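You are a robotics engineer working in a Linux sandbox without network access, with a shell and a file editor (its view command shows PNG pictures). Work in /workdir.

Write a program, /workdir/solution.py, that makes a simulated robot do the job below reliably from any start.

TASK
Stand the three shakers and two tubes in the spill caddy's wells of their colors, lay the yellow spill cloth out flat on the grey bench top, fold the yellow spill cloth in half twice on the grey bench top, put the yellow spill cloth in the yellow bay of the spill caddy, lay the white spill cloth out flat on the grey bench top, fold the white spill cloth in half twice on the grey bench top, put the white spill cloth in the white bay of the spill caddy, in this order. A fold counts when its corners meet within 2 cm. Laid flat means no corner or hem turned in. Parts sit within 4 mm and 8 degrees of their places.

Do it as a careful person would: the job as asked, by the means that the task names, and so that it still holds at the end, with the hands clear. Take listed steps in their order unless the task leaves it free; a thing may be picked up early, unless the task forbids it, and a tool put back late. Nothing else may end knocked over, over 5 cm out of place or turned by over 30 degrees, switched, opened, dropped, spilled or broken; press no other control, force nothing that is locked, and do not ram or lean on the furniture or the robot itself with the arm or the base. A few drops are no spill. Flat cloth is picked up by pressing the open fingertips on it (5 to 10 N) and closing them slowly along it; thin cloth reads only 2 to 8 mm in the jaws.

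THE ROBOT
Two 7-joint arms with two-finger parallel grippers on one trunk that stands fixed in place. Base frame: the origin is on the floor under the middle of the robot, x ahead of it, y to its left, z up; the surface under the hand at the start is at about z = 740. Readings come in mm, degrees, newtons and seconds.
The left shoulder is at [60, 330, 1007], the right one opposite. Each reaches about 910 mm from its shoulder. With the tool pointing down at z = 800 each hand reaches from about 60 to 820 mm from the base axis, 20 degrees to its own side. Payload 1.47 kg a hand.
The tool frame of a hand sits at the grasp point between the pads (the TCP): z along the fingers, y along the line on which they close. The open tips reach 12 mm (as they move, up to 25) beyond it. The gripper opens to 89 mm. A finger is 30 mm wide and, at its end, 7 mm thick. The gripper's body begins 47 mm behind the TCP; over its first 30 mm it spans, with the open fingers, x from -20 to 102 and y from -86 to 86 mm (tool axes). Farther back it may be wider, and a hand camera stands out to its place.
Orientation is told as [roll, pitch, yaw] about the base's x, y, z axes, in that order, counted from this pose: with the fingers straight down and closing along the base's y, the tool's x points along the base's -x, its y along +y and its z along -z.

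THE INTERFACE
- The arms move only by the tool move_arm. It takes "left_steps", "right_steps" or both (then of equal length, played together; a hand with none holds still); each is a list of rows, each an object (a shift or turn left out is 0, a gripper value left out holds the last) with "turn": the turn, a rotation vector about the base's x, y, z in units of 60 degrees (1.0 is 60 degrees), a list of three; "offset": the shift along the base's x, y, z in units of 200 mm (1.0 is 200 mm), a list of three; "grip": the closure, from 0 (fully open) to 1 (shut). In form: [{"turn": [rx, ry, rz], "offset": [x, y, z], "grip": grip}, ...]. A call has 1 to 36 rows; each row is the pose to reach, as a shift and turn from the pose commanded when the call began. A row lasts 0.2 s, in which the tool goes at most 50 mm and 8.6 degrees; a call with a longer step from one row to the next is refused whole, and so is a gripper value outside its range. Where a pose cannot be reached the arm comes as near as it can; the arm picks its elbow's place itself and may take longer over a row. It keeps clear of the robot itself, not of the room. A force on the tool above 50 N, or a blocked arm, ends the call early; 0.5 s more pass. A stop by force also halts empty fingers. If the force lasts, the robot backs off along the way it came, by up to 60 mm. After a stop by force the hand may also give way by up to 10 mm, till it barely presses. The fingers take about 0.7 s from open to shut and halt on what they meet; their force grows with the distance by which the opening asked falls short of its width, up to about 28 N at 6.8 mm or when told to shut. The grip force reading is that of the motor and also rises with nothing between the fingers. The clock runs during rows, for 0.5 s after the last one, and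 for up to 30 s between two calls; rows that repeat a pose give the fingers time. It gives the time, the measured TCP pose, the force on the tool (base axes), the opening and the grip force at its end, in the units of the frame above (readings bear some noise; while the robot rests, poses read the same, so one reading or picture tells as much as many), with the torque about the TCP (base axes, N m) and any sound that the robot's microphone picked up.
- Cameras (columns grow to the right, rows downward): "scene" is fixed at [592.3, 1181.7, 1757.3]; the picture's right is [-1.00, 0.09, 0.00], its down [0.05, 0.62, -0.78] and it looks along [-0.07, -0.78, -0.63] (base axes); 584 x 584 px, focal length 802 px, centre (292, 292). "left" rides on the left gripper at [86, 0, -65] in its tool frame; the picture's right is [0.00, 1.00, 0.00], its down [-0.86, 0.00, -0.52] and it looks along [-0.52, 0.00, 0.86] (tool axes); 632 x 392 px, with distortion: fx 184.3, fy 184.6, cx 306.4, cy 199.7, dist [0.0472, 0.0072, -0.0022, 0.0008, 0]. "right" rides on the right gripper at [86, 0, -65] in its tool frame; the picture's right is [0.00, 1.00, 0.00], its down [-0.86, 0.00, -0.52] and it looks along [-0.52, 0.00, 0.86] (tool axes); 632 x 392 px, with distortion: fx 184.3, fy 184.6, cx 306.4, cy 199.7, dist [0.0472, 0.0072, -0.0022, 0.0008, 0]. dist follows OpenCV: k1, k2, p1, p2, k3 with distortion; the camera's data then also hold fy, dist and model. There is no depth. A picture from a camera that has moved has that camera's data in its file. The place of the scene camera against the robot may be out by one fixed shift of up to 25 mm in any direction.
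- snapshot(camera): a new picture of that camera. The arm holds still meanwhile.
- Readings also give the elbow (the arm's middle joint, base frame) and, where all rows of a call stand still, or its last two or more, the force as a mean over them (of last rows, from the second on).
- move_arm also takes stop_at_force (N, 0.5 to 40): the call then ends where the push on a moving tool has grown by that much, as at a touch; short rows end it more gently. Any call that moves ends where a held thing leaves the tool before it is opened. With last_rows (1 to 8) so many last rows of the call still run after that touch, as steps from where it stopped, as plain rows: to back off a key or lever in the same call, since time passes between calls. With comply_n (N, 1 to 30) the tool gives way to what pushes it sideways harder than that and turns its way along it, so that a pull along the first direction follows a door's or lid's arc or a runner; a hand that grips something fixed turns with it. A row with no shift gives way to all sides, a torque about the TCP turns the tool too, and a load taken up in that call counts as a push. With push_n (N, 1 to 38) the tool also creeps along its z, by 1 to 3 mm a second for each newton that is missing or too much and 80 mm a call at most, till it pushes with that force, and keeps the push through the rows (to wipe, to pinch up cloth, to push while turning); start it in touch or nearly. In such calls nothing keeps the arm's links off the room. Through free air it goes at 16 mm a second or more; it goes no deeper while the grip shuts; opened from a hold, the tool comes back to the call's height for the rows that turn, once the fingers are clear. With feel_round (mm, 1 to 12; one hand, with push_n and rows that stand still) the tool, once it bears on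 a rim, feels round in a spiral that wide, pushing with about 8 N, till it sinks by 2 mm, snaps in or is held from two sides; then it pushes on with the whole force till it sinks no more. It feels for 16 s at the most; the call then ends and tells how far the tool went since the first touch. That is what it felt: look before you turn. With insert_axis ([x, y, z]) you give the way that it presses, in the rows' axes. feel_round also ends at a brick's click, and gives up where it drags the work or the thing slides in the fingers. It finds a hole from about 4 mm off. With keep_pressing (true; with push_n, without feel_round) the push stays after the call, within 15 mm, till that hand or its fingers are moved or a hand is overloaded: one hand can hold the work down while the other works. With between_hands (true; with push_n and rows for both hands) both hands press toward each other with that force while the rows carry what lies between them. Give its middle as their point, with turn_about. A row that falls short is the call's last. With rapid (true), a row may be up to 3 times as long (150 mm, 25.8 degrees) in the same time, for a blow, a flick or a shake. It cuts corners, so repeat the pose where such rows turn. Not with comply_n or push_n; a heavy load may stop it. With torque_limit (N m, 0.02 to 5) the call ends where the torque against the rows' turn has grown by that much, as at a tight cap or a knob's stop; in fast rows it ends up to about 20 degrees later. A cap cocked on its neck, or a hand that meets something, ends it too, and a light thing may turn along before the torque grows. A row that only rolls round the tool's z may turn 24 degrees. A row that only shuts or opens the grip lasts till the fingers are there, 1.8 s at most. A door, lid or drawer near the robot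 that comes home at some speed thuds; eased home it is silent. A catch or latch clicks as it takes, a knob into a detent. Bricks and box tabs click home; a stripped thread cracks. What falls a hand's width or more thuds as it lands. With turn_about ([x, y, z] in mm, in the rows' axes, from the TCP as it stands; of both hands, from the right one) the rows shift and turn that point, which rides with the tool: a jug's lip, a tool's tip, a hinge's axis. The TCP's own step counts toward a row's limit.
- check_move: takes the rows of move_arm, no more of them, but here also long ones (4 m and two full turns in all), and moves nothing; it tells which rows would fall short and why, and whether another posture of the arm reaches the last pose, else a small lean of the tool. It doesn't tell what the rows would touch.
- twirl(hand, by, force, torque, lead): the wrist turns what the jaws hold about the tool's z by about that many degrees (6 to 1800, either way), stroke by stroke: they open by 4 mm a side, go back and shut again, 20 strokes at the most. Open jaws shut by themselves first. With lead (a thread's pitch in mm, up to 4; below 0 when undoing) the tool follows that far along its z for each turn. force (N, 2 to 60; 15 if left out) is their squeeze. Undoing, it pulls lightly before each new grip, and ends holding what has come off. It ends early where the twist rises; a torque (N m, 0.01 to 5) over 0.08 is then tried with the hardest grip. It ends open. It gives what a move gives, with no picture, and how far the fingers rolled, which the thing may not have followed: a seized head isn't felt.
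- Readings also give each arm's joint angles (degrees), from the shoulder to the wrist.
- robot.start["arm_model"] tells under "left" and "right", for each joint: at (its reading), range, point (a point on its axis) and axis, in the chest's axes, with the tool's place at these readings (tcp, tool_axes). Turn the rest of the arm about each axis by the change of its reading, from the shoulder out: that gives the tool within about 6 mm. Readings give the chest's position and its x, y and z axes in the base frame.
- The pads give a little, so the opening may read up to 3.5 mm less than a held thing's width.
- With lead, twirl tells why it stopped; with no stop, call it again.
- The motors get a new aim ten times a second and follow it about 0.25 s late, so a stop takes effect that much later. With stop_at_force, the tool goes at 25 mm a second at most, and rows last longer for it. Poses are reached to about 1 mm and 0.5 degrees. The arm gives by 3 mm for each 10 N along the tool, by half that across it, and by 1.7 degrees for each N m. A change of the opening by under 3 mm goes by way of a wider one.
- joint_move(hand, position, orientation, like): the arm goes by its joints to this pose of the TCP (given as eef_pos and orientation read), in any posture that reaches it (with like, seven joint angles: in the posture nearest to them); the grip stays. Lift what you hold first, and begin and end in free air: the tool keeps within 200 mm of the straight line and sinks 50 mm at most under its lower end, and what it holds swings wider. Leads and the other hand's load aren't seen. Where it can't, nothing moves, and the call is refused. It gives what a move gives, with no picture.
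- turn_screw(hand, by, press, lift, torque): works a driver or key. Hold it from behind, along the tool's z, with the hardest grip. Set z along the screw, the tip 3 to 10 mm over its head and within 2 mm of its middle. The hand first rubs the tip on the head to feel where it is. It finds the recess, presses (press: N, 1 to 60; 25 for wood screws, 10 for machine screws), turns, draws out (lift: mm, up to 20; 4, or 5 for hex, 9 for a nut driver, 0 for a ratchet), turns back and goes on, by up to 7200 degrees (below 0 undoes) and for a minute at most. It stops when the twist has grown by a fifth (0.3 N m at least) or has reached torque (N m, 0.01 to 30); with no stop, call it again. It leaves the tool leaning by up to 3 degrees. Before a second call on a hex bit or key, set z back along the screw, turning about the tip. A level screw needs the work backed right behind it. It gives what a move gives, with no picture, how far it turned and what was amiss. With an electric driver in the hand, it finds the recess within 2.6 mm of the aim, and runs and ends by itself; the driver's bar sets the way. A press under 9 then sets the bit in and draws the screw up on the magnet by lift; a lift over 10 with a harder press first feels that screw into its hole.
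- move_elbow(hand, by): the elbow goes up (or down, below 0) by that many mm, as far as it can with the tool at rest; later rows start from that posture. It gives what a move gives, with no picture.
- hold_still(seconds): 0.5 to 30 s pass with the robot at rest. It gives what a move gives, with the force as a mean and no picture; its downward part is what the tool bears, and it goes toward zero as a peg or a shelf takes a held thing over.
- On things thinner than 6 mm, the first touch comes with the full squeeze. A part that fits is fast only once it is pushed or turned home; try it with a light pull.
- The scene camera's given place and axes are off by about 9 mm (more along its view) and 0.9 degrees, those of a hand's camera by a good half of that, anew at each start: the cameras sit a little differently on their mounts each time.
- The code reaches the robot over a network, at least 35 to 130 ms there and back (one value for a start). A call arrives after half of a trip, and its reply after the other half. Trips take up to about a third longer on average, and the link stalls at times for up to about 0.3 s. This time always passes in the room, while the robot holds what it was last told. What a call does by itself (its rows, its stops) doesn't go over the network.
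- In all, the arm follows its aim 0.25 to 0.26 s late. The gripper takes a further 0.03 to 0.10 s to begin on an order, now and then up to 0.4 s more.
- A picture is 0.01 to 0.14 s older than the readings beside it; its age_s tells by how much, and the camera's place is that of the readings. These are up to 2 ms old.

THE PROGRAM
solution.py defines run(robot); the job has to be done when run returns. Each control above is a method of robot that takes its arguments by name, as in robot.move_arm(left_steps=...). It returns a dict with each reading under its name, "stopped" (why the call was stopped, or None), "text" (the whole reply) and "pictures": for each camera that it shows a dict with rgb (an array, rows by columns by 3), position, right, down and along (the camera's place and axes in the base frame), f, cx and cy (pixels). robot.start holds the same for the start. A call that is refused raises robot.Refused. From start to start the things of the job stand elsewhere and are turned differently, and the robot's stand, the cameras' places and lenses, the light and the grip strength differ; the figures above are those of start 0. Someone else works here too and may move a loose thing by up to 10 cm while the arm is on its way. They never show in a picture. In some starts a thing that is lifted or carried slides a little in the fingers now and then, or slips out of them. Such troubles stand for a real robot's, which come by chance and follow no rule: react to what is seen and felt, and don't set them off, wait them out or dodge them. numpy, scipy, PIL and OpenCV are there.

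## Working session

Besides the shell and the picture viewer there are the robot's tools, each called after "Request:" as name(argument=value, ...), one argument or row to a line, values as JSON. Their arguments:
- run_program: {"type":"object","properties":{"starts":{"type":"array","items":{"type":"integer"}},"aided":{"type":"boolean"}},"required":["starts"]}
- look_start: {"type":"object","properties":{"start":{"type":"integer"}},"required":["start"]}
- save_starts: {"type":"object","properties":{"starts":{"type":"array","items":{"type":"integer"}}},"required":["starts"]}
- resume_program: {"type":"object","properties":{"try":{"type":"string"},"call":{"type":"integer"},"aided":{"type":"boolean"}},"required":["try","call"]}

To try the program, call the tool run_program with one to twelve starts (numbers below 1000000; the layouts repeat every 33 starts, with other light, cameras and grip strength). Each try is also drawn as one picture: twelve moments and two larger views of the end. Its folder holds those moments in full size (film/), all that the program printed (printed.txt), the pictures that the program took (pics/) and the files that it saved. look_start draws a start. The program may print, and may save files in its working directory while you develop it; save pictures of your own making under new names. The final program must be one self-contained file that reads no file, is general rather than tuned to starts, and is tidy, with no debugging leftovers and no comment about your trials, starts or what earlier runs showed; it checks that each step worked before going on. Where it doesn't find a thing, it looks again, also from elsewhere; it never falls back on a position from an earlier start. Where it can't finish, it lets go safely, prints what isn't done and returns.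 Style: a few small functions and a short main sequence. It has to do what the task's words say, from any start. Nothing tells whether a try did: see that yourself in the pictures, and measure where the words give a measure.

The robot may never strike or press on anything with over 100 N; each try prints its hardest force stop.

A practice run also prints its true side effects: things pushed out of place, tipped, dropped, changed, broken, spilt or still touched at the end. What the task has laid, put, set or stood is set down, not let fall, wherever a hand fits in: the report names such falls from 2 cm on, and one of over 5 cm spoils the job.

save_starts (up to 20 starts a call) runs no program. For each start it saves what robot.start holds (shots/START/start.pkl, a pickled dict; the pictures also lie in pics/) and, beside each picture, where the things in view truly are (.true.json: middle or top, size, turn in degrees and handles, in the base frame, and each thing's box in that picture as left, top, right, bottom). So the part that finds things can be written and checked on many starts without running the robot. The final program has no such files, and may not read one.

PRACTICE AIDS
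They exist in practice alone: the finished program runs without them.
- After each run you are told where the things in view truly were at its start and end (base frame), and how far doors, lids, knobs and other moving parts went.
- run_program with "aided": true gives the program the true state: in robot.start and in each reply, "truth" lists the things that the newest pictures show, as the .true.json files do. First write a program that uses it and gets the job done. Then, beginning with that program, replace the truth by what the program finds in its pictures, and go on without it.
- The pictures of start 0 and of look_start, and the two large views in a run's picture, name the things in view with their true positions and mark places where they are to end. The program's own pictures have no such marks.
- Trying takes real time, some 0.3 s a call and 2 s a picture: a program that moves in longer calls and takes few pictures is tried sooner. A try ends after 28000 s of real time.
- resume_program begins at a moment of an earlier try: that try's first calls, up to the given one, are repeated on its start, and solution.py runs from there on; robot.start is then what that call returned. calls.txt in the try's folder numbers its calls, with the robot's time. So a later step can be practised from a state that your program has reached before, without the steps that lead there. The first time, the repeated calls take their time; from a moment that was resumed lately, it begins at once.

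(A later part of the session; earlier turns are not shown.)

```bash
cd /workdir; cat dev/parts/70_cloth.py
```

```text
# ---------------------------------------------------------------- handling a cloth

LAYER = 2.2                 # thickness of one layer of cloth
PINCH = 50.0                # opening from which a pleat is pinched up
ABOVE = 880.0
OUT, HOME = np.array([1.0, 0.0]), np.array([-1.0, 0.0])


def tips_at(xy, height, turn, lean=(0.0, 0.0)):
    """The hand pose that has the middle between its fingertips at that height over the bench."""
    p = pose(xy, BENCH + 1 + height, turn, lean)
    p[:3] -= TIP * tool_axes(p)[:, 2]
    return p


def choose_zone(room, colour):
    """The middle of the free lane on the bench in which that cloth is laid out and folded."""
    xy = BENCH_GRID.xy[BENCH_GRID.xy[..., 0] < 680]
    right = max([room.low[1], *xy[beyond_caddy(room.caddy, xy) < 8][:, 1]])
    left = room.high[1] - (160 if colour == "yellow" else 20)
    y = (left + right) / 2 if left - right < 440 else np.clip(20, right + 220, left - 220)
    room.zone = np.array([room.low[0] + 200, y])


def holding(rig, hands):
    return all(rig.opening(hand) > 1.2 for hand in hands)


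def keeping_still(side, least=10):
    """The stance for which the finger on that side stays where it is while the jaws move."""
    return lambda opening: pose(-np.array(side) * max(opening, least) / 2, 0, 0)


def withdraw(rig, hands):
    """Draws open fingers back along the tool, then up."""
    clear = {hand: rig.aim[hand] - [*(45 * tool_axes(rig.aim[hand])[:, 2]), 0, 0, 0] for hand in hands}
    rig.move({hand: [p, pose(p, max(ABOVE + 40, p[2]), p[3])] for hand, p in clear.items()}, step=25)


def release(rig, hands, opening=PINCH, still=(0.0, 0.0)):
    """Lets go of the cloth, after lowering it if it still hangs from a hand."""
    aloft = [hand for hand in hands if holding(rig, [hand]) and rig.pose[hand][2] > BENCH + 85]
    if aloft:
        rig.move({hand: at_height(rig.aim[hand], ABOVE - 30) for hand in aloft}, step=25)
        rig.move({hand: at_height(rig.aim[hand], BENCH + 55) for hand in aloft}, step=12, stop_at_force=4)
    thickness = max(10, *(rig.opening(hand) for hand in hands))
    openings = [0, *np.linspace(thickness, opening, 6)[1:], opening] if any(still) else [opening]
    rig.fingers(hands, openings, keeping_still(still, thickness))
    withdraw(rig, hands)


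def hover(rig, grips, width=PINCH):
    if len(grips) == 1:
        (hand, p), = grips.items()
        way = [at_height(p, TRAVEL - 30)] * (gap(p, rig.aim[hand]) > 150) + [at_height(p, ABOVE)]
        travel(rig, hand, way, opening=width)
    else:
        rig.move({hand: [at_height(p, TRAVEL - 30), at_height(p, ABOVE)] for hand, p in grips.items()}, opening=width, settle=1)


def pinch(rig, grips, width=PINCH, force=7, still=(0.0, 0.0)):
    """Pinches up a pleat under each hovering hand; a hand that comes up empty tries again, wider and harder."""
    empty = dict(grips)
    for jaws, push in ((width, force), (width + 14, force + 3)):
        rig.move({hand: raised(p, 22) for hand, p in empty.items()}, step=25, settle=1, opening=jaws)
        rig.move(empty, step=6, stop_at_force=5)
        closing = np.linspace(jaws, 0, 9)[1:] if any(still) else [jaws / 2, 0]
        rig.fingers(list(empty), [jaws, jaws, jaws, *closing, 0], keeping_still(still), push_n=push)
        print("PINCH", jaws, push, [rig.opening(hand) for hand in grips])  #DEV
        empty = {hand: p for hand, p in grips.items() if not holding(rig, [hand])}
        if not empty:
            return True
        rig.move({hand: raised(rig.aim[hand], 24) for hand in empty})
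    release(rig, list(grips))
    return False


def trail(end, direction, profile):
    """Poses that come to `end` in that direction; the profile gives how far back and how much higher each is."""
    return [end + [*(-back * direction), up, 0, 0, 0] for back, up in profile]


def easiest_grip(room, spots):
    """The handiest way to pinch at one of the (rating, spot, height, turn) given, as (hand, pose)."""
    options, obstacles = [], room.obstacles(None)
    for (rating, spot, height, turn), hand, flip, lean in itertools.product(spots, HANDS, (0, 180), (0, 15, 30, 42)):
        p = tips_at(spot, height + lean / 5, wrist_turn(hand, spot, turn + flip), lean * towards(bearing(hand, spot)))
        home = pose(room.zone, 900, p[3])
        reach = way_slack(hand, [p, at_height(p, TRAVEL - 30), home])
        if reach > 3 and room.inside(spot) > 30 and room.clearance(p, PINCH, obstacles) > 5:
            options.append((rating + lean / 20 - min(reach, 60) / 200 + room.chance.random() / 2, hand, p))
    if not options:
        raise Trouble("the cloth is out of reach")
    return min(options, key=lambda option: option[0])[1:]


def slide_in(rig, room, outline):
    """Draws the cloth over the bench to the middle of the lane, by the rim that faces it."""
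    way = room.zone + [20, 0] - outline.centre
    rim = outline.rim(outline.centre, unit(way))
    hand, p = easiest_grip(room, [(back / 30 + swing / 30, rim - back * unit(way), LAYER, heading(way) + 90 + swing)
                                  for back in (32, 60, 90) for swing in (0, 45, 90)])
    hover(rig, {hand: p})
    if pinch(rig, {hand: p}):
        end = tips_at(p[:2] + way, 8, p[3])
        rig.move({hand: [raised(p, 10), raised(end, 4), end]}, step=30)
        release(rig, [hand], still=-unit(way))


def corner_spots(outline):
    """Places for pinching the cloth, as easiest_grip takes them; free corners are best."""
    yield 4, outline.centre, LAYER, 0
    for corner in outline.corners:
        inward = unit(corner.back + corner.ahead)
        depth = np.clip(27 / math.tan(math.radians(min(corner.angle, 120) / 2)) + 9, 32, 55)
        yield doubt(corner), corner.place + depth * inward, LAYER, heading(inward)


def drag_out(rig, room, spots):
    """Lifts the cloth by one of those spots till it hangs free, and draws it out along the lane."""
    hand, p = easiest_grip(room, spots)
    hover(rig, {hand: p})
    if not pinch(rig, {hand: p}):
        return
    x, y = room.low[0] + 85, room.zone[1]
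    turn = wrist_turn(hand, room.zone, 90 * SIDE[hand])
    lift = [at_height(p, 860), at_height(p, 950), pose((x + 290, y), 1090, turn, (20, 0))]
    if rig.move({hand: lift}, step=35, settle=3):
        rig.move({hand: [pose((x + 300, y), 1070, turn, (20, 0)), pose((x + 40, y), 810, turn), tips_at((x, y), 8, turn)]}, step=28)
    release(rig, [hand])


def doubt(corner):
    """Near zero for what looks like a free corner of the cloth; pointed tips mostly hide one."""
    return min(corner.flaw, 1.4 if corner.angle < 75 else 2.2)


def end_grip(outline, corner, side, chord, turning):
    """The spot nearest to a corner where both fingers, closing across the rim, stand on cloth; and the rim's way."""
    rim = side if side @ chord > 0.6 and corner.flaw < 1.5 else chord
    inward = turning * perp(rim)
    for along, deep in sorted(itertools.product(range(20, 84, 5), range(29, 60, 5)), key=lambda step: step[0] + 1.5 * step[1]):
        spot = corner.place + along * rim + deep * inward
        if all(outline.depth(spot + u * rim + v * inward) > 0 for u in (-8, 8) for v in (-25, 27)):
            return spot, heading(-rim)
    return None


def hem_way(room, turns, width, direction):
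    """The ways of both hands that lay a hanging sheet down along the lane."""
    end = room.low[0] + (105 if direction[0] < 0 else 365)
    profile = ((290, 234), (282, 206), (205, 168), (30, 16), (0, 0))
    ways = {hand: trail(tips_at((end, room.zone[1] + SIDE[hand] * width / 2), 7, turns[hand]), direction, profile) for hand in HANDS}
    for way in ways.values():
        way[0][4] = way[1][4] = 8.0 * (direction[0] < 0)
    return ways


def swing_round(grips, ends):
    """Ways of both hands up from their grips and on to those poses, in which the line between them turns evenly."""
    first, last = (np.array([at_height(grips[hand], 900) for hand in HANDS]), np.array([ends[hand] for hand in HANDS]))
    before, after = (pair[0, :2] - pair[1, :2] for pair in (first, last))
    ways = {hand: [] for hand in HANDS}
    for share in np.linspace(0, 1, 5):
        pair = first + share * (last - first)
        half = towards(heading(before) + share * wrap(heading(after) - heading(before))) * np.interp(share, (0, 1), (gap(*first), gap(*last))) / 2
        for hand, p in zip(HANDS, pair):
            ways[hand].append(pose(pair[:, :2].mean(axis=0) + SIDE[hand] * half, *p[2:4], p[4:]))
    return ways


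def edge_grips(room, outline, first, second):
    """Poses for both hands on the rim between two corners, their turns and the direction for laying it; or None.

    The sheet is laid toward the strip of cloth outside the grips, which would otherwise end up turned over.
    """
    chord = unit(second.place - first.place)
    ends = [end_grip(outline, first, first.ahead, chord, 1), end_grip(outline, second, second.back, -chord, -1)]
    if None in ends:
        return None
    width, obstacles = gap(ends[0][0], ends[1][0]), room.obstacles(None)
    for flips in ((0, 0), (180, 0), (0, 180)):
        splay = np.clip((135 + sum(flips) / 3.6 - width) / 3, 0, 20)
        for order, direction in sorted(((ends, HOME), (ends[::-1], OUT)), key=lambda way: way[0][1][0][1] - way[0][0][0][1] + 30 * way[1][0]):
            line = unit(order[0][0] - order[1][0])
            swing = wrap(90 - heading(line))
            grips, turns = {}, {}
            for hand, (spot, outward), flip in zip(HANDS, order, flips):
                grips[hand] = tips_at(spot, LAYER + splay / 5, wrist_turn(hand, spot, outward + flip), -splay * SIDE[hand] * line)
                turns[hand] = grips[hand][3] + swing + wrap(90 * SIDE[hand] + flip - grips[hand][3] - swing)
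            ways = hem_way(room, turns, max(width, 170), direction)
            lifts = swing_round(grips, {hand: way[0] - [0, 0, 0, 0, 0, SIDE[hand] * splay] for hand, way in ways.items()})
            if abs(swing) < 120 and splay < 20 and all(
                    way_slack(hand, [at_height(grips[hand], TRAVEL - 30), grips[hand], *lifts[hand], *ways[hand]]) > 0
                    and room.clearance(grips[hand], PINCH, obstacles) > 5 for hand in HANDS) and all(
                    hand_distance(left, PINCH, hand_points(right, PINCH)) > 4 for left, right in zip(*lifts.values())):
                return grips, turns, direction
    return None


def find_hem(room, outline, shun):
    """A plan for lifting the cloth by the two corners that most likely end one hem, or None.

    The longer the vector `shun`, the more the rim on that side is avoided.
    """
    rated = []
    for first, second in itertools.permutations(outline.corners, 2):
        length = gap(first.place, second.place)
        outward = -perp(unit(second.place - first.place))
        outside = (outline.between(first, second) - first.place) @ outward
        if 150 < length < 285 and outside.max() < 45:
            odd = doubt(first) + doubt(second) + abs(length - SHEET + 5) / 35 + (outside.max() - outside.min()) / 25
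            rated.append((odd + max(shun @ outward, 0) + room.chance.random() / 2, first, second))
    plans = (edge_grips(room, outline, first, second) for _, first, second in sorted(rated, key=lambda pair: pair[0]))
    return next((plan for plan in plans if plan is not None), None)


def lay_out(rig, room, grips, turns, direction):
    """Lifts the cloth by one hem with both hands, draws the hem taut and lays the sheet down."""
    hover(rig, grips)
    if not pinch(rig, grips, force=6):
        return
    start = hem_way(room, turns, gap(*grips.values()), direction)
    for hand, way in start.items():
        way[0][5] = -SIDE[hand] * np.linalg.norm(grips[hand][4:])
    if rig.move(swing_round(grips, {hand: way[0] for hand, way in start.items()}), step=30, settle=3):
        rig.move({hand: way[0] for hand, way in hem_way(room, turns, SHEET - 20, direction).items()}, step=2.5, stop_at_force=1.5)
        width = gap(*rig.aim.values()) - 12
        print("taut", gap(*grips.values()), width, rig.force(LEFT), rig.force(RIGHT), direction, grips)  #DEV
        rig.move(hem_way(room, turns, width, direction), step=25)
    release(rig, HANDS, still=-direction)


def is_flat(outline, least_side):
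    _, _, length, width = outline.box()
    square = len(outline.corners) == 4 and all(corner.flaw < 1.5 and corner.angle < 106 for corner in outline.corners)
    return square and width > SHEET - 12 and outline.area > max(0.95 * length * width, least_side ** 2)


def flatten(rig, room, colour, shun):
    """Lays the cloth out by its hems till it is flat; where no hem shows, draws it out by one corner."""
    near_misses = 0
    for _ in range(45):
        outline = see_cloth(rig, room, colour)
        if is_flat(outline, SHEET - 9.5 - 0.6 * near_misses):
            return outline
        near_misses += outline.area > 0.88 * SHEET ** 2
        plan, shun = find_hem(room, outline, shun), np.zeros(2)
        if gap(outline.centre, room.zone) > 160:
            P["tag"] = "slide"  #DEV
            slide_in(rig, room, outline)
        elif plan is None:
            P["tag"] = "drag"  #DEV
            drag_out(rig, room, corner_spots(outline))
        else:
            P["tag"] = "lay"  #DEV
            lay_out(rig, room, *plan)
            shun = 1.8 * plan[2]
        room.cloths[colour] = room.zone + [30, 0]
    raise Trouble(f"the {colour} cloth does not lie flat")
```

```bash
cd /workdir; cat dev/parts/80_fold.py dev/parts/90_main.py
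```

```text
# ---------------------------------------------------------------- folding

FINGER = 7.0                # thickness of a fingertip
STRIP_SPAN, PACK_SPAN = 48.0, 58.0      # how far inside its rim a strip, and a twice folded pack, are held
RIGHTWARD = np.array([0.0, -1.0])


def plan_folds(room):
    """Chooses where the once folded strip is to lie and which end goes over then, for enough reach and room."""
    obstacles = room.obstacles(None)

    def ease(plan):
        middle, out = plan
        poses = [(hand, tips_at(middle + [x, 91 * SIDE[hand]], up, 90 * SIDE[hand])) for hand in HANDS for x, up in ((0, 13), (-230, 130))]
        poses += [(LEFT, tips_at(middle + 20 * HOME + 90 * out, 0, 0, -16 * out)),
                  (LEFT, tips_at(middle + 20 * HOME - 110 * out, 60, 0, 38 * out)),
                  (RIGHT, tips_at(middle + 10 * OUT - 100 * out, 0, 90, 19 * HOME))]
        rims = middle + [(x, y) for x in (-80, 0, 60) for y in (135 * out[1], -170 * out[1])]
        free = min(beyond_caddy(room.caddy, rims).min(), *(room.clearance(p, PINCH, obstacles) for _, p in poses))
        return min(22, free, *(slack(hand, p) for hand, p in poses)) - gap(middle, room.zone + 100 * OUT) / 8 - 2 * out[1]

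    plans = [(room.zone + shift, out) for shift in itertools.product((70, 100), range(-60, 61, 15)) for out in (RIGHTWARD, -RIGHTWARD)]
    room.strip, room.free_end = max(plans, key=ease)
    P["ease"] = ease((room.strip, room.free_end)) + gap(room.strip, room.zone + 100 * OUT) / 8 + 2 * room.free_end[1]  #DEV


def unroll(rig):
    """Pins the trailed cloth with the rear fingers, lets the held crease fall forward, and strokes it flat."""
    thickness = max(10, *(rig.opening(hand) for hand in HANDS))
    rig.move({hand: raised(rig.aim[hand], -20) for hand in HANDS}, step=4, stop_at_force=3)
    rig.fingers(HANDS, [0, 0, 0], push_n=5)
    rig.fingers(HANDS, [0, *np.linspace(thickness, PINCH, 6)[1:], PINCH, PINCH], keeping_still(HOME, thickness), push_n=5)
    rig.move({hand: [raised(rig.aim[hand], 5), rig.aim[hand] + [40, 0, 5, 0, 0, 0]] for hand in HANDS}, step=6)
    withdraw(rig, HANDS)


def first_fold(rig, room, colour, outline):
    """Pinches a ridge along the sheet's middle line, lifts it till both halves hang, and trails them down.

    The jaws stand a little askew. That gives the lower half a lead, which it uses up on the outside of the second fold.
    """
    corners = np.array([corner.place for corner in outline.corners])
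    middles = (corners + np.roll(corners, 1, 0)) / 2
    line = max(middles - np.roll(middles, 2, 0), key=lambda v: v[1])
    reach = np.linalg.norm(line) / 2 - 34
    grips, ways = {}, {}
    for hand in HANDS:
        spot = corners.mean(0) + SIDE[hand] * reach * unit(line) + 2.5 * perp(unit(line))
        grips[hand] = tips_at(spot, LAYER, wrist_turn(hand, spot, heading(SIDE[hand] * line) - 10 * room.free_end[1]))
        end = tips_at(room.strip + [0, SIDE[hand] * reach], 13, 90 * SIDE[hand])
        ways[hand] = trail(end, OUT, ((230, 114), (215, 80), (102, 64), (30, 16), (0, 0)))
    hover(rig, grips)
    if pinch(rig, grips):
        room.cloths[colour] = room.strip
        lift = {hand: [raised(p, 125), raised(ways[hand][0], 12)] for hand, p in grips.items()}
        if rig.move(lift, step=20, settle=2) and rig.move(ways, step=20) and holding(rig, HANDS):
            unroll(rig)
        else:
            release(rig, HANDS, 36, HOME)


def straddle(hold, out, height, drop, turn):
    """The stance with one fingertip on `hold` at that height, and the other one farther `out`, lower by `drop`."""
    def stance(opening):
        span = max(opening, 2.4 * abs(drop), 10) + FINGER
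        tilt = math.degrees(math.asin(drop / span))
        return tips_at(hold + out * (span - FINGER) / 2, height - drop * (1 - FINGER / span) / 2, turn, -tilt * out)
    return stance


def press_evenly(rig, hand, hold, out, height, turn, jaws):
    """Sets both fingertips down and tilts the hand till they share the push; returns the stance that does so."""
    drop = height + 1
    stance = straddle(hold, out, height, drop, turn)
    rig.move({hand: raised(stance(jaws), 24)}, step=25, settle=2, opening=jaws)
    idle_force, idle_moment = rig.force(hand), rig.moment(hand)
    rig.move({hand: raised(stance(jaws), -3)}, step=6, stop_at_force=5)
    rig.fingers([hand], [jaws] * 4, push_n=10)
    for _ in range(3):
        push = rig.force(hand) - idle_force
        moment = 1000 * (rig.moment(hand) - idle_moment) - np.cross(TIP * tool_axes(rig.pose[hand])[:, 2], push)
        share = np.clip(moment[:2] @ -perp(out) / max(push[2], 3) / (jaws + FINGER) * 2, -1, 1)
        print(f"share {share:.2f} drop {drop:.1f} z {rig.pose[hand][2] - stance(jaws)[2]:.1f}", push)  #DEV
        if abs(share) < 0.55:
            break
        drop -= 1.2 * share
        level = straddle(hold, out, height, drop, turn)
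        rig.play({hand: [rig.aim[hand] + level(jaws) - stance(jaws)] * 5}, [jaws] * 5, push_n=10)
        stance = level
    return stance


def pinch_rim(rig, hand, rim, out, span, layers, turn):
    """Holds the cloth down `span` inside its rim, and gathers all its layers up with the other finger."""
    jaws = span + FINGER
    hover(rig, {hand: tips_at(rim + (jaws / 2 - span) * out, 0, turn)}, jaws)
    stance = press_evenly(rig, hand, rim - span * out, out, layers * LAYER, turn, jaws)
    rig.fingers([hand], [jaws, *np.linspace(jaws, 0, 11)[1:], 0, 0], stance, push_n=10)
    if rig.opening(hand) > 19:
        rig.fingers([hand], [0])
    print("RIM", span, layers, rig.opening(hand), rig.reply[hand + "_grip_force"])  #DEV
    return holding(rig, [hand])


def outer_corner(points, end, hem):
    """Where the farthest reach of the points one way meets their farthest reach the other way, close to that corner."""
    near = points[np.linalg.norm(points - points[np.argmax(points @ (end + hem))], axis=1) < 30]
    return (near @ end).max() * end + (near @ hem).max() * hem


def second_fold(rig, room, colour, strip):
    """Takes the strip by one end and turns it over onto the other."""
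    out, hem = strip.side(room.free_end), strip.side(HOME)
    near, far = (outer_corner(strip.points, way, hem) - 52 * hem for way in (out, -out))
    rim = strip.rim(near - 40 * out, out)
    lead = np.clip(1.3 * (strip.box()[2] - SHEET - 1), 3, 13)
    start, goal = rim - (STRIP_SPAN - 5) * out, far + (STRIP_SPAN + 5 - lead) * out
    turn = min((wrist_turn(LEFT, rim, heading(way)) for way in (hem, -hem)), key=lambda turn: abs(turn - bearing(LEFT, rim)))
    if pinch_rim(rig, LEFT, rim, out, STRIP_SPAN, 2, turn):
        room.cloths[colour] = far + 35 * out - 10 * hem
        arc = ((0.03, 28, -8), (0.23, 58, 6), (0.5, 68, 19), (0.8, 55, 30), (1, 26, 38))
        rig.move({LEFT: [tips_at(start + along * (goal - start), up, turn, lean * out) for along, up, lean in arc]}, step=14, settle=2)
    release(rig, [LEFT], 42, 0.79 * out)


def close_look(rig, room, xy, direction):
    """A picture from low over xy, with the camera on that side of the hand if there is reach and room."""
    obstacles = room.obstacles(None)
    choices = (camera_over(xy, BENCH + height, wrist_turn(RIGHT, xy, direction + swing), lean)
               for height in (170, 205, 245) for lean in (17, 30, 42) for swing in (0, 90, -90, 180))
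    p = max(choices, key=lambda p: min(way_slack(RIGHT, [p, at_height(p, 930)]), room.clearance(p, FULL_OPEN, obstacles), 12))
    travel(rig, RIGHT, [at_height(p, 930), p], opening=FULL_OPEN)
    return rig.look(RIGHT)


def corner_gap(rig, room, outline, end, hem, level):
    """How far the corner of the uppermost layer lies from the outermost corner, in a close picture.

    The uppermost layer ends where the shade first falls off, going outward; `level` is the stack's middle height.
    """
    corner = outer_corner(outline.points, end, hem)
    view = close_look(rig, room, corner + 25 * (end + hem), heading(end + hem))
    local = Grid((-64, -64), (26, 26), 0.6).xy
    rgb, seen = view.sample(np.dstack([corner + local @ [end, hem], np.full(local.shape[:2], level)]))
    logs = np.log(cv2.GaussianBlur(rgb, (0, 0), 2.2))
    tint = logs - logs.mean(axis=-1, keepdims=True)
    own, ground = (np.median(tint[abs(local.max(axis=-1) - ring) < 8], axis=0) for ring in (-40, 16))
    cloth = biggest_blob(ndimage.binary_opening(seen & ((tint - (own + ground) / 2) @ (own - ground) > 0), np.ones((7, 7))))
    top = cloth.copy()
    for axis, blur in enumerate(((1.2, 3.5), (3.5, 1.2))):
        shade = ndimage.gaussian_filter(np.log(rgb[..., :2].mean(axis=-1)), blur)
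        top &= ~np.maximum.accumulate(ndimage.correlate1d(shade, [1, 0, 0, 0, 0, -1, 0], axis) > 0.07, axis)
    cells = local[biggest_blob(ndimage.binary_opening(top, np.ones((11, 11))))]
    if not len(cells):
        return math.inf
    short = outer_corner(local[cloth], *np.eye(2)) - cells[np.argmax(cells.sum(axis=1))]
    P["close"](rgb, outline, outer_corner(local[cloth], *np.eye(2)), short)  #DEV
    return np.linalg.norm(np.maximum(short - 5.5, 0))


def has_size(outline, length, width):
    """Whether the outline is about a rectangle with its sides within those limits."""
    _, _, long, short = outline.box()
    return length[0] < long < length[1] and width[0] < short < width[1] and outline.area > 0.86 * long * short


def is_strip(outline):
    return has_size(outline, (244, 266), (118, 136))


def is_pack(outline):
    return has_size(outline, (124, 146), (120, 142))


def make_strip(rig, room, colour):
    """Lays the cloth out flat and folds it in half, over again till its corners meet."""
    shun = np.zeros(2)
    for _ in range(8):
        first_fold(rig, room, colour, flatten(rig, room, colour, shun))
        P["tag"] = "fold1"  #DEV
        strip, shun = see_cloth(rig, room, colour), 4 * OUT
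        if is_strip(strip) and all(corner_gap(rig, room, strip, strip.side(way), strip.side(HOME), BENCH + 6) < 12
                                   for way in (-room.free_end, room.free_end)):
            return strip
    raise Trouble(f"the {colour} cloth could not be folded in half")


def make_pack(rig, room, colour):
    """Brings the cloth from any state to twice folded; returns its outline and the ways its open sides face."""
    for tolerance in np.linspace(16.5, 19.5, 7):
        outline = make_strip(rig, room, colour)
        for _ in range(3):
            second_fold(rig, room, colour, outline)
            P["tag"] = "fold2"  #DEV
            outline = see_cloth(rig, room, colour)
            if not is_strip(outline):
                break
        end, hem = outline.side(-room.free_end), outline.side(HOME)
        if is_pack(outline) and corner_gap(rig, room, outline, end, hem, BENCH + 8) < tolerance:
            return outline, end, hem
    raise Trouble(f"the {colour} cloth could not be folded twice")


# ---------------------------------------------------------------- stowing

OFF_MIDDLE = 10.0           # a pack is held this far toward its open end
OVERHANG = 6.0              # and laid this far toward its open corner, so that it covers the bay's label there


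def bay_middle(room, colour):
    return on_caddy(room.caddy, BAYS[colour], FLOOR)[:2]


def bay_ways(room, colour, depth, flip, handed):
    """Ways to lay a hanging pack into its bay, as (cost, the ways its open sides then face, poses).

    `flip` turns the crease side into the hand's camera side, and `handed` tells on which side the open end is.
    """
    middle, obstacles = bay_middle(room, colour), room.obstacles(None)
    ahead, hang, run = towards(bearing(RIGHT, middle)), depth - PACK_SPAN, depth / 2 - PACK_SPAN + 8 - OVERHANG
    profile = ((-65, hang + 26, 0), (-65, hang - 2, 0), (-38, hang - 12, 5), (run - 22, 38, 15), (run, 14, 15))
    for quarter, lean in itertools.product(range(4), (0, 10, 20, 30, 40)):
        out = towards(room.caddy[2] + 90 * quarter)
        end, turn = handed * perp(out), wrist_turn(RIGHT, middle, heading(out) + flip)
        way = [tips_at(middle + (OFF_MIDDLE + OVERHANG) * end + along * out, FLOOR - BENCH + up, turn, lean * ahead - tilt * out)
               for along, up, tilt in profile]
        spare = way_slack(RIGHT, [at_height(way[0], 940), *way])
        free = min(room.clearance(way[-1] + [*(14 * out), 0, 0, 0, 0], PACK_SPAN + 5, obstacles),
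                   *(room.clearance(p, 20, obstacles) for p in way))
        awkward = lean * (0.2 + abs(ahead @ perp(out)) + max(ahead @ out, 0)) / 10
        yield awkward - min(spare, 20) / 20 - min(free, 10) / 10 + max(-spare, 0) + 50 * (free < 1), (end, -out), way


def stow(rig, room, colour, pack, end, hem):
    """Lifts the pack by its crease side and lays it into its bay; returns the ways its open sides face there, or None."""
    rim = pack.rim(pack.box()[0] + OFF_MIDDLE * end, -hem)
    depth, handed = np.ptp(pack.points @ hem), np.sign(hem @ perp(end))

    def best_way(flip):
        return min(bay_ways(room, colour, depth, flip, handed), key=lambda way: way[0])

    def pick_turn(flip):
        return wrist_turn(RIGHT, rim, heading(-hem) + flip)

    def cost(flip):
        picking = [tips_at(rim + hem * PACK_SPAN / 2, up, pick_turn(flip), 15 * hem) for up in (0, 100)]
        return best_way(flip)[0] + max(-way_slack(RIGHT, picking), 0)

    flip = min((90, -90), key=cost)
    lift = [tips_at(rim + hem * (PACK_SPAN + back), up, pick_turn(flip)) for back, up in ((2, 45), (37, depth - PACK_SPAN + 30))]
    carried = (pinch_rim(rig, RIGHT, rim, -hem, PACK_SPAN, 4, pick_turn(flip)) and rig.move({RIGHT: lift}, step=14, settle=3)
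               and rig.move({RIGHT: [at_height(p, CARRY) for p in (lift[-1], best_way(flip)[2][0])]}, step=30, settle=2))
    if not carried:
        return release(rig, [RIGHT], PACK_SPAN + 5, hem)
    if not caddy_in_place(room, rig.look(RIGHT)):
        print("CADDY MOVED?")  #DEV
        find_caddy(rig, room, room.caddy[:2])
    _, sides, way = best_way(flip)
    print("bay", flip, best_way(flip)[0], sides, way[0])  #DEV
    rig.move({RIGHT: [at_height(way[0], CARRY), *way]}, step=14)
    release(rig, [RIGHT], PACK_SPAN + 5, sides[1])
    return sides


def cloth_on_caddy(rig, room, colour, spot):
    """A raster over the caddy, and its cells that show that cloth or the bay's label of the same colour."""
    view, grid = look_at(rig, RIGHT, spot, 1030), Grid.around(room.caddy, 230, 1.5)
    rgb, seen = view.sample(grid.at(FLOOR + 10))
    rgb = cv2.GaussianBlur(rgb, (0, 0), 0.8)
    mask = coloured(rgb, colour) if colour in HUES else hue_and_saturation(rgb)[1] < 0.22
    mask &= seen & (beyond_caddy(room.caddy, grid.xy) < -3) & (in_caddy_axes(room.caddy, grid.xy)[..., 0] < 66)
    P["bay"](view, room, colour, grid, mask)  #DEV
    return grid, ndimage.binary_opening(ndimage.binary_fill_holes(mask), np.ones((5, 5)))


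def lies_in_bay(rig, room, colour, sides, tolerance):
    """Whether the cloth lies within its bay, and still folded."""
    grid, mask = cloth_on_caddy(rig, room, colour, bay_middle(room, colour))
    if not mask.any():
        return False
    outline = Outline(biggest_blob(mask), grid)
    inside = abs(in_caddy_axes(room.caddy, outline.points) - BAYS[colour]).max() < 94
    P["tag"] = "bay"; print("INBAY", inside, outline.box(), outline.area ** .5)  #DEV
    return inside and has_size(outline, (124, 165), (118, 150)) and corner_gap(rig, room, outline, *sides, FLOOR + 8) < tolerance


def fetch_back(rig, room, colour):
    """Takes the cloth back to the lane if any of it lies in or on the caddy."""
    for _ in range(4):
        grid, mask = cloth_on_caddy(rig, room, colour, on_caddy(room.caddy, (-30, 0), RIM)[:2])
        from_bays = {name: abs(in_caddy_axes(room.caddy, grid.xy) - bay).max(axis=-1) for name, bay in BAYS.items()}
        off_label = from_bays[colour] - LABEL_HALF
        if ndimage.binary_opening(mask & (off_label > 1), iterations=2).sum() * grid.step ** 2 < 500:
            return
        depth = ndimage.distance_transform_edt(mask) * grid.step
        heights = np.where(np.minimum(*from_bays.values()) < 62, FLOOR + 8, RIM + 6) - BENCH
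        cells = room.chance.permutation(np.argwhere(depth >= min(24, 0.7 * depth.max())))[:25]
        drag_out(rig, room, [(-min(off_label[i, j], 20) / 20, grid.xy[i, j], heights[i, j], bearing(RIGHT, grid.xy[i, j])) for i, j in cells])
        room.cloths[colour] = room.zone


def put_away(rig, room, colour):
    """Lays a cloth out, folds it twice and stows it; starts over where a step has not worked."""
    for tolerance in (18.5, 19, 19.5, 20, 20):
        choose_zone(room, colour)
        plan_folds(room)
        print("zone", colour, room.zone, room.strip, room.free_end); P["tag"] = "first"  #DEV
        sides = stow(rig, room, colour, *make_pack(rig, room, colour))
        if sides is not None and lies_in_bay(rig, room, colour, sides, tolerance):
            return print("STOWED", colour)  #DEV
            return
        fetch_back(rig, room, colour)
    raise Trouble(f"the {colour} cloth does not lie folded in its bay")


# ---------------------------------------------------------------- the job

def check_bottles(rig, room):
    """Looks at all wells once more, and stocks again any that has lost its bottle."""
    for colour in BOTTLES:
        if not is_seated(room, look_at(rig, RIGHT, room.well(colour), 1030), colour):
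            room.seated.discard(colour)
            room.bottles[colour] = None
    stock_bottles(rig, room)


def clear_hands(rig, room):
    """Sets down whatever a hand still holds, and takes both hands away."""
    for hand in HANDS:
        if 1.2 < rig.opening(hand) < 45 and rig.reply[hand + "_grip_force"] > 3:
            if room.caddy is not None and beyond_caddy(room.caddy, rig.aim[hand][:2]) < 80:
                choose_zone(room, "white")
                travel(rig, hand, [at_height(rig.aim[hand], CARRY), pose(room.zone, CARRY, *rig.aim[hand][3:4], rig.aim[hand][4:])])
            rig.move({hand: at_height(rig.aim[hand], BENCH + 30)}, step=12, stop_at_force=4)
            let_go(rig, hand, FULL_OPEN)
    rise(rig)
    rig.move(PARKED, opening=FULL_OPEN)


def run(robot):
    rig, room = Rig(robot), Room()
    to_do = ["the shakers and tubes", *(f"the {colour} cloth" for colour in BAYS)]
    try:
        first_survey(rig, room)
        print('bench', room.low, room.high, 'caddy', room.caddy, 'mount', rig.mount[RIGHT])  #DEV
        stock_bottles(rig, room)
        to_do.pop(0)
        for colour in BAYS:
            survey(rig, room)
            put_away(rig, room, colour)
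            to_do.pop(0)
        to_do.append("the last check of the shakers and tubes")
        check_bottles(rig, room)
        print("ALL DONE")  #DEV
    except (Trouble, robot.Refused) as trouble:
        print(f"Stopped, because {trouble}. Not done: {', '.join(to_do)}.")
    finally:
        clear_hands(rig, room)
```

```bash
cd /workdir; cat dev/lab023.py
```

```text
import sys; sys.path.insert(0,'/workdir/dev')
import sol, devx2
from sol import *
from dbg import *
END=1
V={'deep':29}
def end_grip(outline, corner, side, chord, turning):
    rim = side if side @ chord > 0.6 and corner.flaw < 1.5 else chord
    inward = turning * perp(rim); d0=V['deep']
    for along, deep in sorted(itertools.product(range(20, 84, 5), range(d0, d0+31, 5)), key=lambda step: step[0] + 1.5 * step[1]):
        spot = corner.place + along * rim + deep * inward
        if all(outline.depth(spot + u * rim + v * inward) > 0 for u in (-8, 8) for v in (-25, 27)):
            return spot, heading(-rim)
    return None
sol.end_grip=end_grip
def pin_open(rig, forward, opening, force):
    thickness = max(10, *(rig.opening(hand) for hand in HANDS))
    rig.move({hand: raised(rig.aim[hand], -14) for hand in HANDS}, step=4, stop_at_force=3)
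    rig.fingers(HANDS, [0, 0, 0], push_n=force)
    rig.fingers(HANDS, [0, *np.linspace(thickness, opening, 6)[1:], opening, opening], keeping_still(-forward, thickness), push_n=force)
    withdraw(rig, HANDS)
def lay_out(rig, room, grips, turns, direction, w, f, pin):
    hover(rig, grips, w)
    if not pinch(rig, grips, w, f): return
    start = hem_way(room, turns, gap(*grips.values()), direction)
    for hand, way in start.items(): way[0][5] = -SIDE[hand] * np.linalg.norm(grips[hand][4:])
    if rig.move(swing_round(grips, {hand: way[0] for hand, way in start.items()}), step=30, settle=3):
        rig.move({hand: way[0] for hand, way in hem_way(room, turns, SHEET - 20, direction).items()}, step=2.5, stop_at_force=1.5)
        width = gap(*rig.aim.values()) - 12
        print("taut", gap(*grips.values()), width, rig.force(LEFT), rig.force(RIGHT), direction)
        if rig.move(hem_way(room, turns, width, direction), step=25) and pin and holding(rig,HANDS): return pin_open(rig,direction,w+6,pin)
    release(rig, HANDS, still=-direction)
H=[(50,6,29),(42,6,29),(50,3,29),(50,6,55),(42,4,55),(42,3.5,29)]
def flatten(rig, room, colour, shun, rng):
    near=0
    for _ in range(45):
        o = see_cloth(rig, room, colour)
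        if is_flat(o, SHEET - 9.5 - 0.6*near) or (near>=2 and o.area>236**2 and len(o.corners)==4): print('FLAT',is_flat(o,SHEET-9.5)); return o
        near += o.area > 0.88 * SHEET ** 2
        half=150**2<o.area<195**2
        w,f,V['deep']=H[rng.integers(len(H))] if half else H[0]; pin=(0,3,5)[rng.integers(3)] if o.area>195**2 else 0
        plan = find_hem(room, o, shun)
        if plan is None and V['deep']>29: w,f,V['deep']=H[1]; plan=find_hem(room,o,shun)
        shun=np.zeros(2)
        if gap(o.centre, room.zone) > 160: P["tag"] = "slide"; slide_in(rig, room, o)
        elif plan is None: P["tag"] = "drag"; drag_out(rig, room, corner_spots(o))
        else:
            P["tag"] = "lay"; print('VAR lay',w,f,V['deep'],pin); lay_out(rig, room, *plan, w,f,pin); shun = 1.8 * plan[2]
        room.cloths[colour] = room.zone + [30, 0]
def first_fold(rig, room, colour, outline, skew):
    corners = np.array([corner.place for corner in outline.corners])
    middles = (corners + np.roll(corners, 1, 0)) / 2
    line = max(middles - np.roll(middles, 2, 0), key=lambda v: v[1])
    reach = np.linalg.norm(line) / 2 - 34
    grips, ways = {}, {}
    print('CORNERS',corners.round(1).tolist())
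    for hand in HANDS:
        spot = corners.mean(0) + SIDE[hand] * reach * unit(line) + 2.5 * perp(unit(line))
        grips[hand] = tips_at(spot, LAYER, wrist_turn(hand, spot, heading(SIDE[hand] * line) - skew * room.free_end[1]))
        end = tips_at(room.strip + [0, SIDE[hand] * reach], 13, 90 * SIDE[hand])
        ways[hand] = trail(end, OUT, ((230, 114), (215, 80), (102, 64), (30, 16), (0, 0)))
    hover(rig, grips)
    if pinch(rig, grips):
        room.cloths[colour] = room.strip
        lift = {hand: [raised(p, 125), raised(ways[hand][0], 12)] for hand, p in grips.items()}
        if rig.move(lift, step=20, settle=2) and rig.move(ways, step=20) and holding(rig, HANDS): unroll(rig)
        else: release(rig, HANDS, 36, HOME)
def plain_fold(rig, room, colour, strip, w, f):
    out, hem = strip.side(room.free_end), strip.side(HOME); span=w+14
    near, far = (outer_corner(strip.points, way, hem) - 52 * hem for way in (out, -out))
    rim = strip.rim(near - 40 * out, out)
    lead = np.clip(1.3 * (strip.box()[2] - SHEET - 1), 3, 13)
    start, goal = rim - (span - 5) * out, far + (span + 5 - lead) * out
    turn = min((wrist_turn(LEFT, rim, heading(way)) for way in (hem, -hem)), key=lambda turn: abs(turn - bearing(LEFT, rim)))
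    g={LEFT:tips_at(rim-(span-w/2)*out,2*LAYER,turn)}; hover(rig,g,w)
    if pinch(rig,g,w,f,-out):
        print('RIM 0 0',rig.opening(LEFT)); room.cloths[colour] = far + 35 * out - 10 * hem
        arc = ((0.03, 28, -8), (0.23, 56, 6), (0.5, 64, 19), (0.8, 53, 30), (1, 26, 38))
        rig.move({LEFT: [tips_at(start + along * (goal - start), up, turn, lean * out) for along, up, lean in arc]}, step=14, settle=2)
        release(rig, [LEFT], 42, 0.79 * out)
def handy(room,xy,out,poses):
    c=[(min(way_slack(h,poses(wrist_turn(h,xy,heading(out)+fl))),30)+5*(h==RIGHT)-100*(min(room.clearance(p,60,room.obstacles(None)) for p in poses(wrist_turn(h,xy,heading(out)+fl)))<5),h,wrist_turn(h,xy,heading(out)+fl)) for h in HANDS for fl in (90,-90)]
    return max(c)
def relay(rig,room,colour,pack,end,hem,op):
    mid=pack.box()[0]
    out,aside,span={'crease':(-hem,10*end,58),'end':(end,0*end,55),'endh':(end,25*hem,55),'hem':(hem,20*end,55),'corner':(unit(end+hem),0*end,62)}[op]
    rim=pack.rim(outer_corner(pack.points,end,hem)-40*out if op=='corner' else mid+aside,out)
    depth=np.ptp(pack.points@out); hang=depth-span; run=depth/2-span+8; goal=room.zone+[70,0]+aside
    def ways(turn):
        lift=[tips_at(rim-out*(span+back),up,turn) for back,up in ((2,45),(37,hang+30))]
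        lay=[tips_at(goal+a*out,up,turn,-t*out) for a,up,t in ((-depth/2,hang+26,0),(-depth/2,hang-2,0),(27-depth/2,hang-12,5),(run-22,38,15),(run,14,15))]
        return [tips_at(rim-out*(span-12),0,turn,-19*out),*lift,*lay]
    s,h,turn=handy(room,rim,out,ways)
    if s<2: print('NOTE unreachable',op); return False
    print('VAR op',op,h)
    if pinch_rim(rig,h,rim,out,span,4,turn):
        w=ways(turn); room.cloths[colour]=goal
        rig.move({h:w[1:3]},step=14,settle=3) and rig.move({h:[at_height(w[2],w[2][2]+15),at_height(w[3],w[2][2]+15)]},step=25,settle=2) and rig.move({h:w[3:]},step=14)
    release(rig,[h],span+5 if op!='corner' else 50,-out); return True
def pat(rig,room,colour,pack,end,hem):
    xy=pack.rim(pack.box()[0]+22*hem,-end)+13*end; s,h,turn=handy(room,xy,hem,lambda t:[tips_at(xy,10,t)]); print('VAR op pat',h)
    p=tips_at(xy,3*LAYER,turn); hover(rig,{h:p},40); rig.move({h:raised(p,35)},step=25); rig.move({h:p},step=5,stop_at_force=6); rig.move({h:raised(p,40)},step=6); withdraw(rig,[h]); return True
def measure(rig,room,colour,tag):
    P['tag']=tag; o=see_cloth(rig,room,colour); end,hem=o.side(-room.free_end),o.side(HOME)
    return o,end,hem,corner_gap(rig,room,o,end,hem,BENCH+8) if has_size(o,(115,160),(110,155)) else 99
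OPS=['crease','end','endh','hem','corner','pat']
def cycle(rig,room,colour,rng,shun):
    o=flatten(rig,room,colour,shun,rng); plain=rng.integers(2); skew=(10,14)[plain]; print('VAR skew',skew)
    first_fold(rig,room,colour,o,skew); P['tag']='fold1'; o=see_cloth(rig,room,colour)
    if not has_size(o,(244,270),(118,138)) or corner_gap(rig,room,o,o.side(room.free_end),o.side(HOME),BENCH+6)>18: return 4*OUT
    if plain: w,f=((44,5),(44,3.5))[rng.integers(2)]; print('VAR fold2 plain',w,f); plain_fold(rig,room,colour,o,w,f)
    else: print('VAR fold2 rim'); second_fold(rig,room,colour,o)
    o,end,hem,g=measure(rig,room,colour,'fold2')
    for op in rng.permutation(OPS)[:5]:
        if g>29: break
        if pat(rig,room,colour,o,end,hem) if op=='pat' else relay(rig,room,colour,o,end,hem,op): o,end,hem,g=measure(rig,room,colour,op)
    P['tag']='first'; return np.zeros(2)
def run(robot):
    np.set_printoptions(precision=1,suppress=True,linewidth=250)
    if time.time()>END: return
    s=Spy(robot); s.stop=END; rig=Rig(s); room=Room(); n=start_no(); rng=np.random.default_rng(n)
    try:
        first_survey(rig,room)
        print('bench',room.low,room.high,'caddy',room.caddy,'mount',rig.mount[RIGHT])
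        stock_bottles(rig,room); survey(rig,room); print('BOTTLES DONE',room.caddy)
        choose_zone(room,'yellow'); plan_folds(room); print('zone yellow',room.zone,room.strip,room.free_end); P['tag']='first'; shun=np.zeros(2)
        while True:
            try: shun=cycle(rig,room,'yellow',rng,shun)
            except (Trouble,ValueError,AttributeError,TypeError): print(traceback.format_exc()); rise(rig)
    except Exception: print(traceback.format_exc()[-200:])
```

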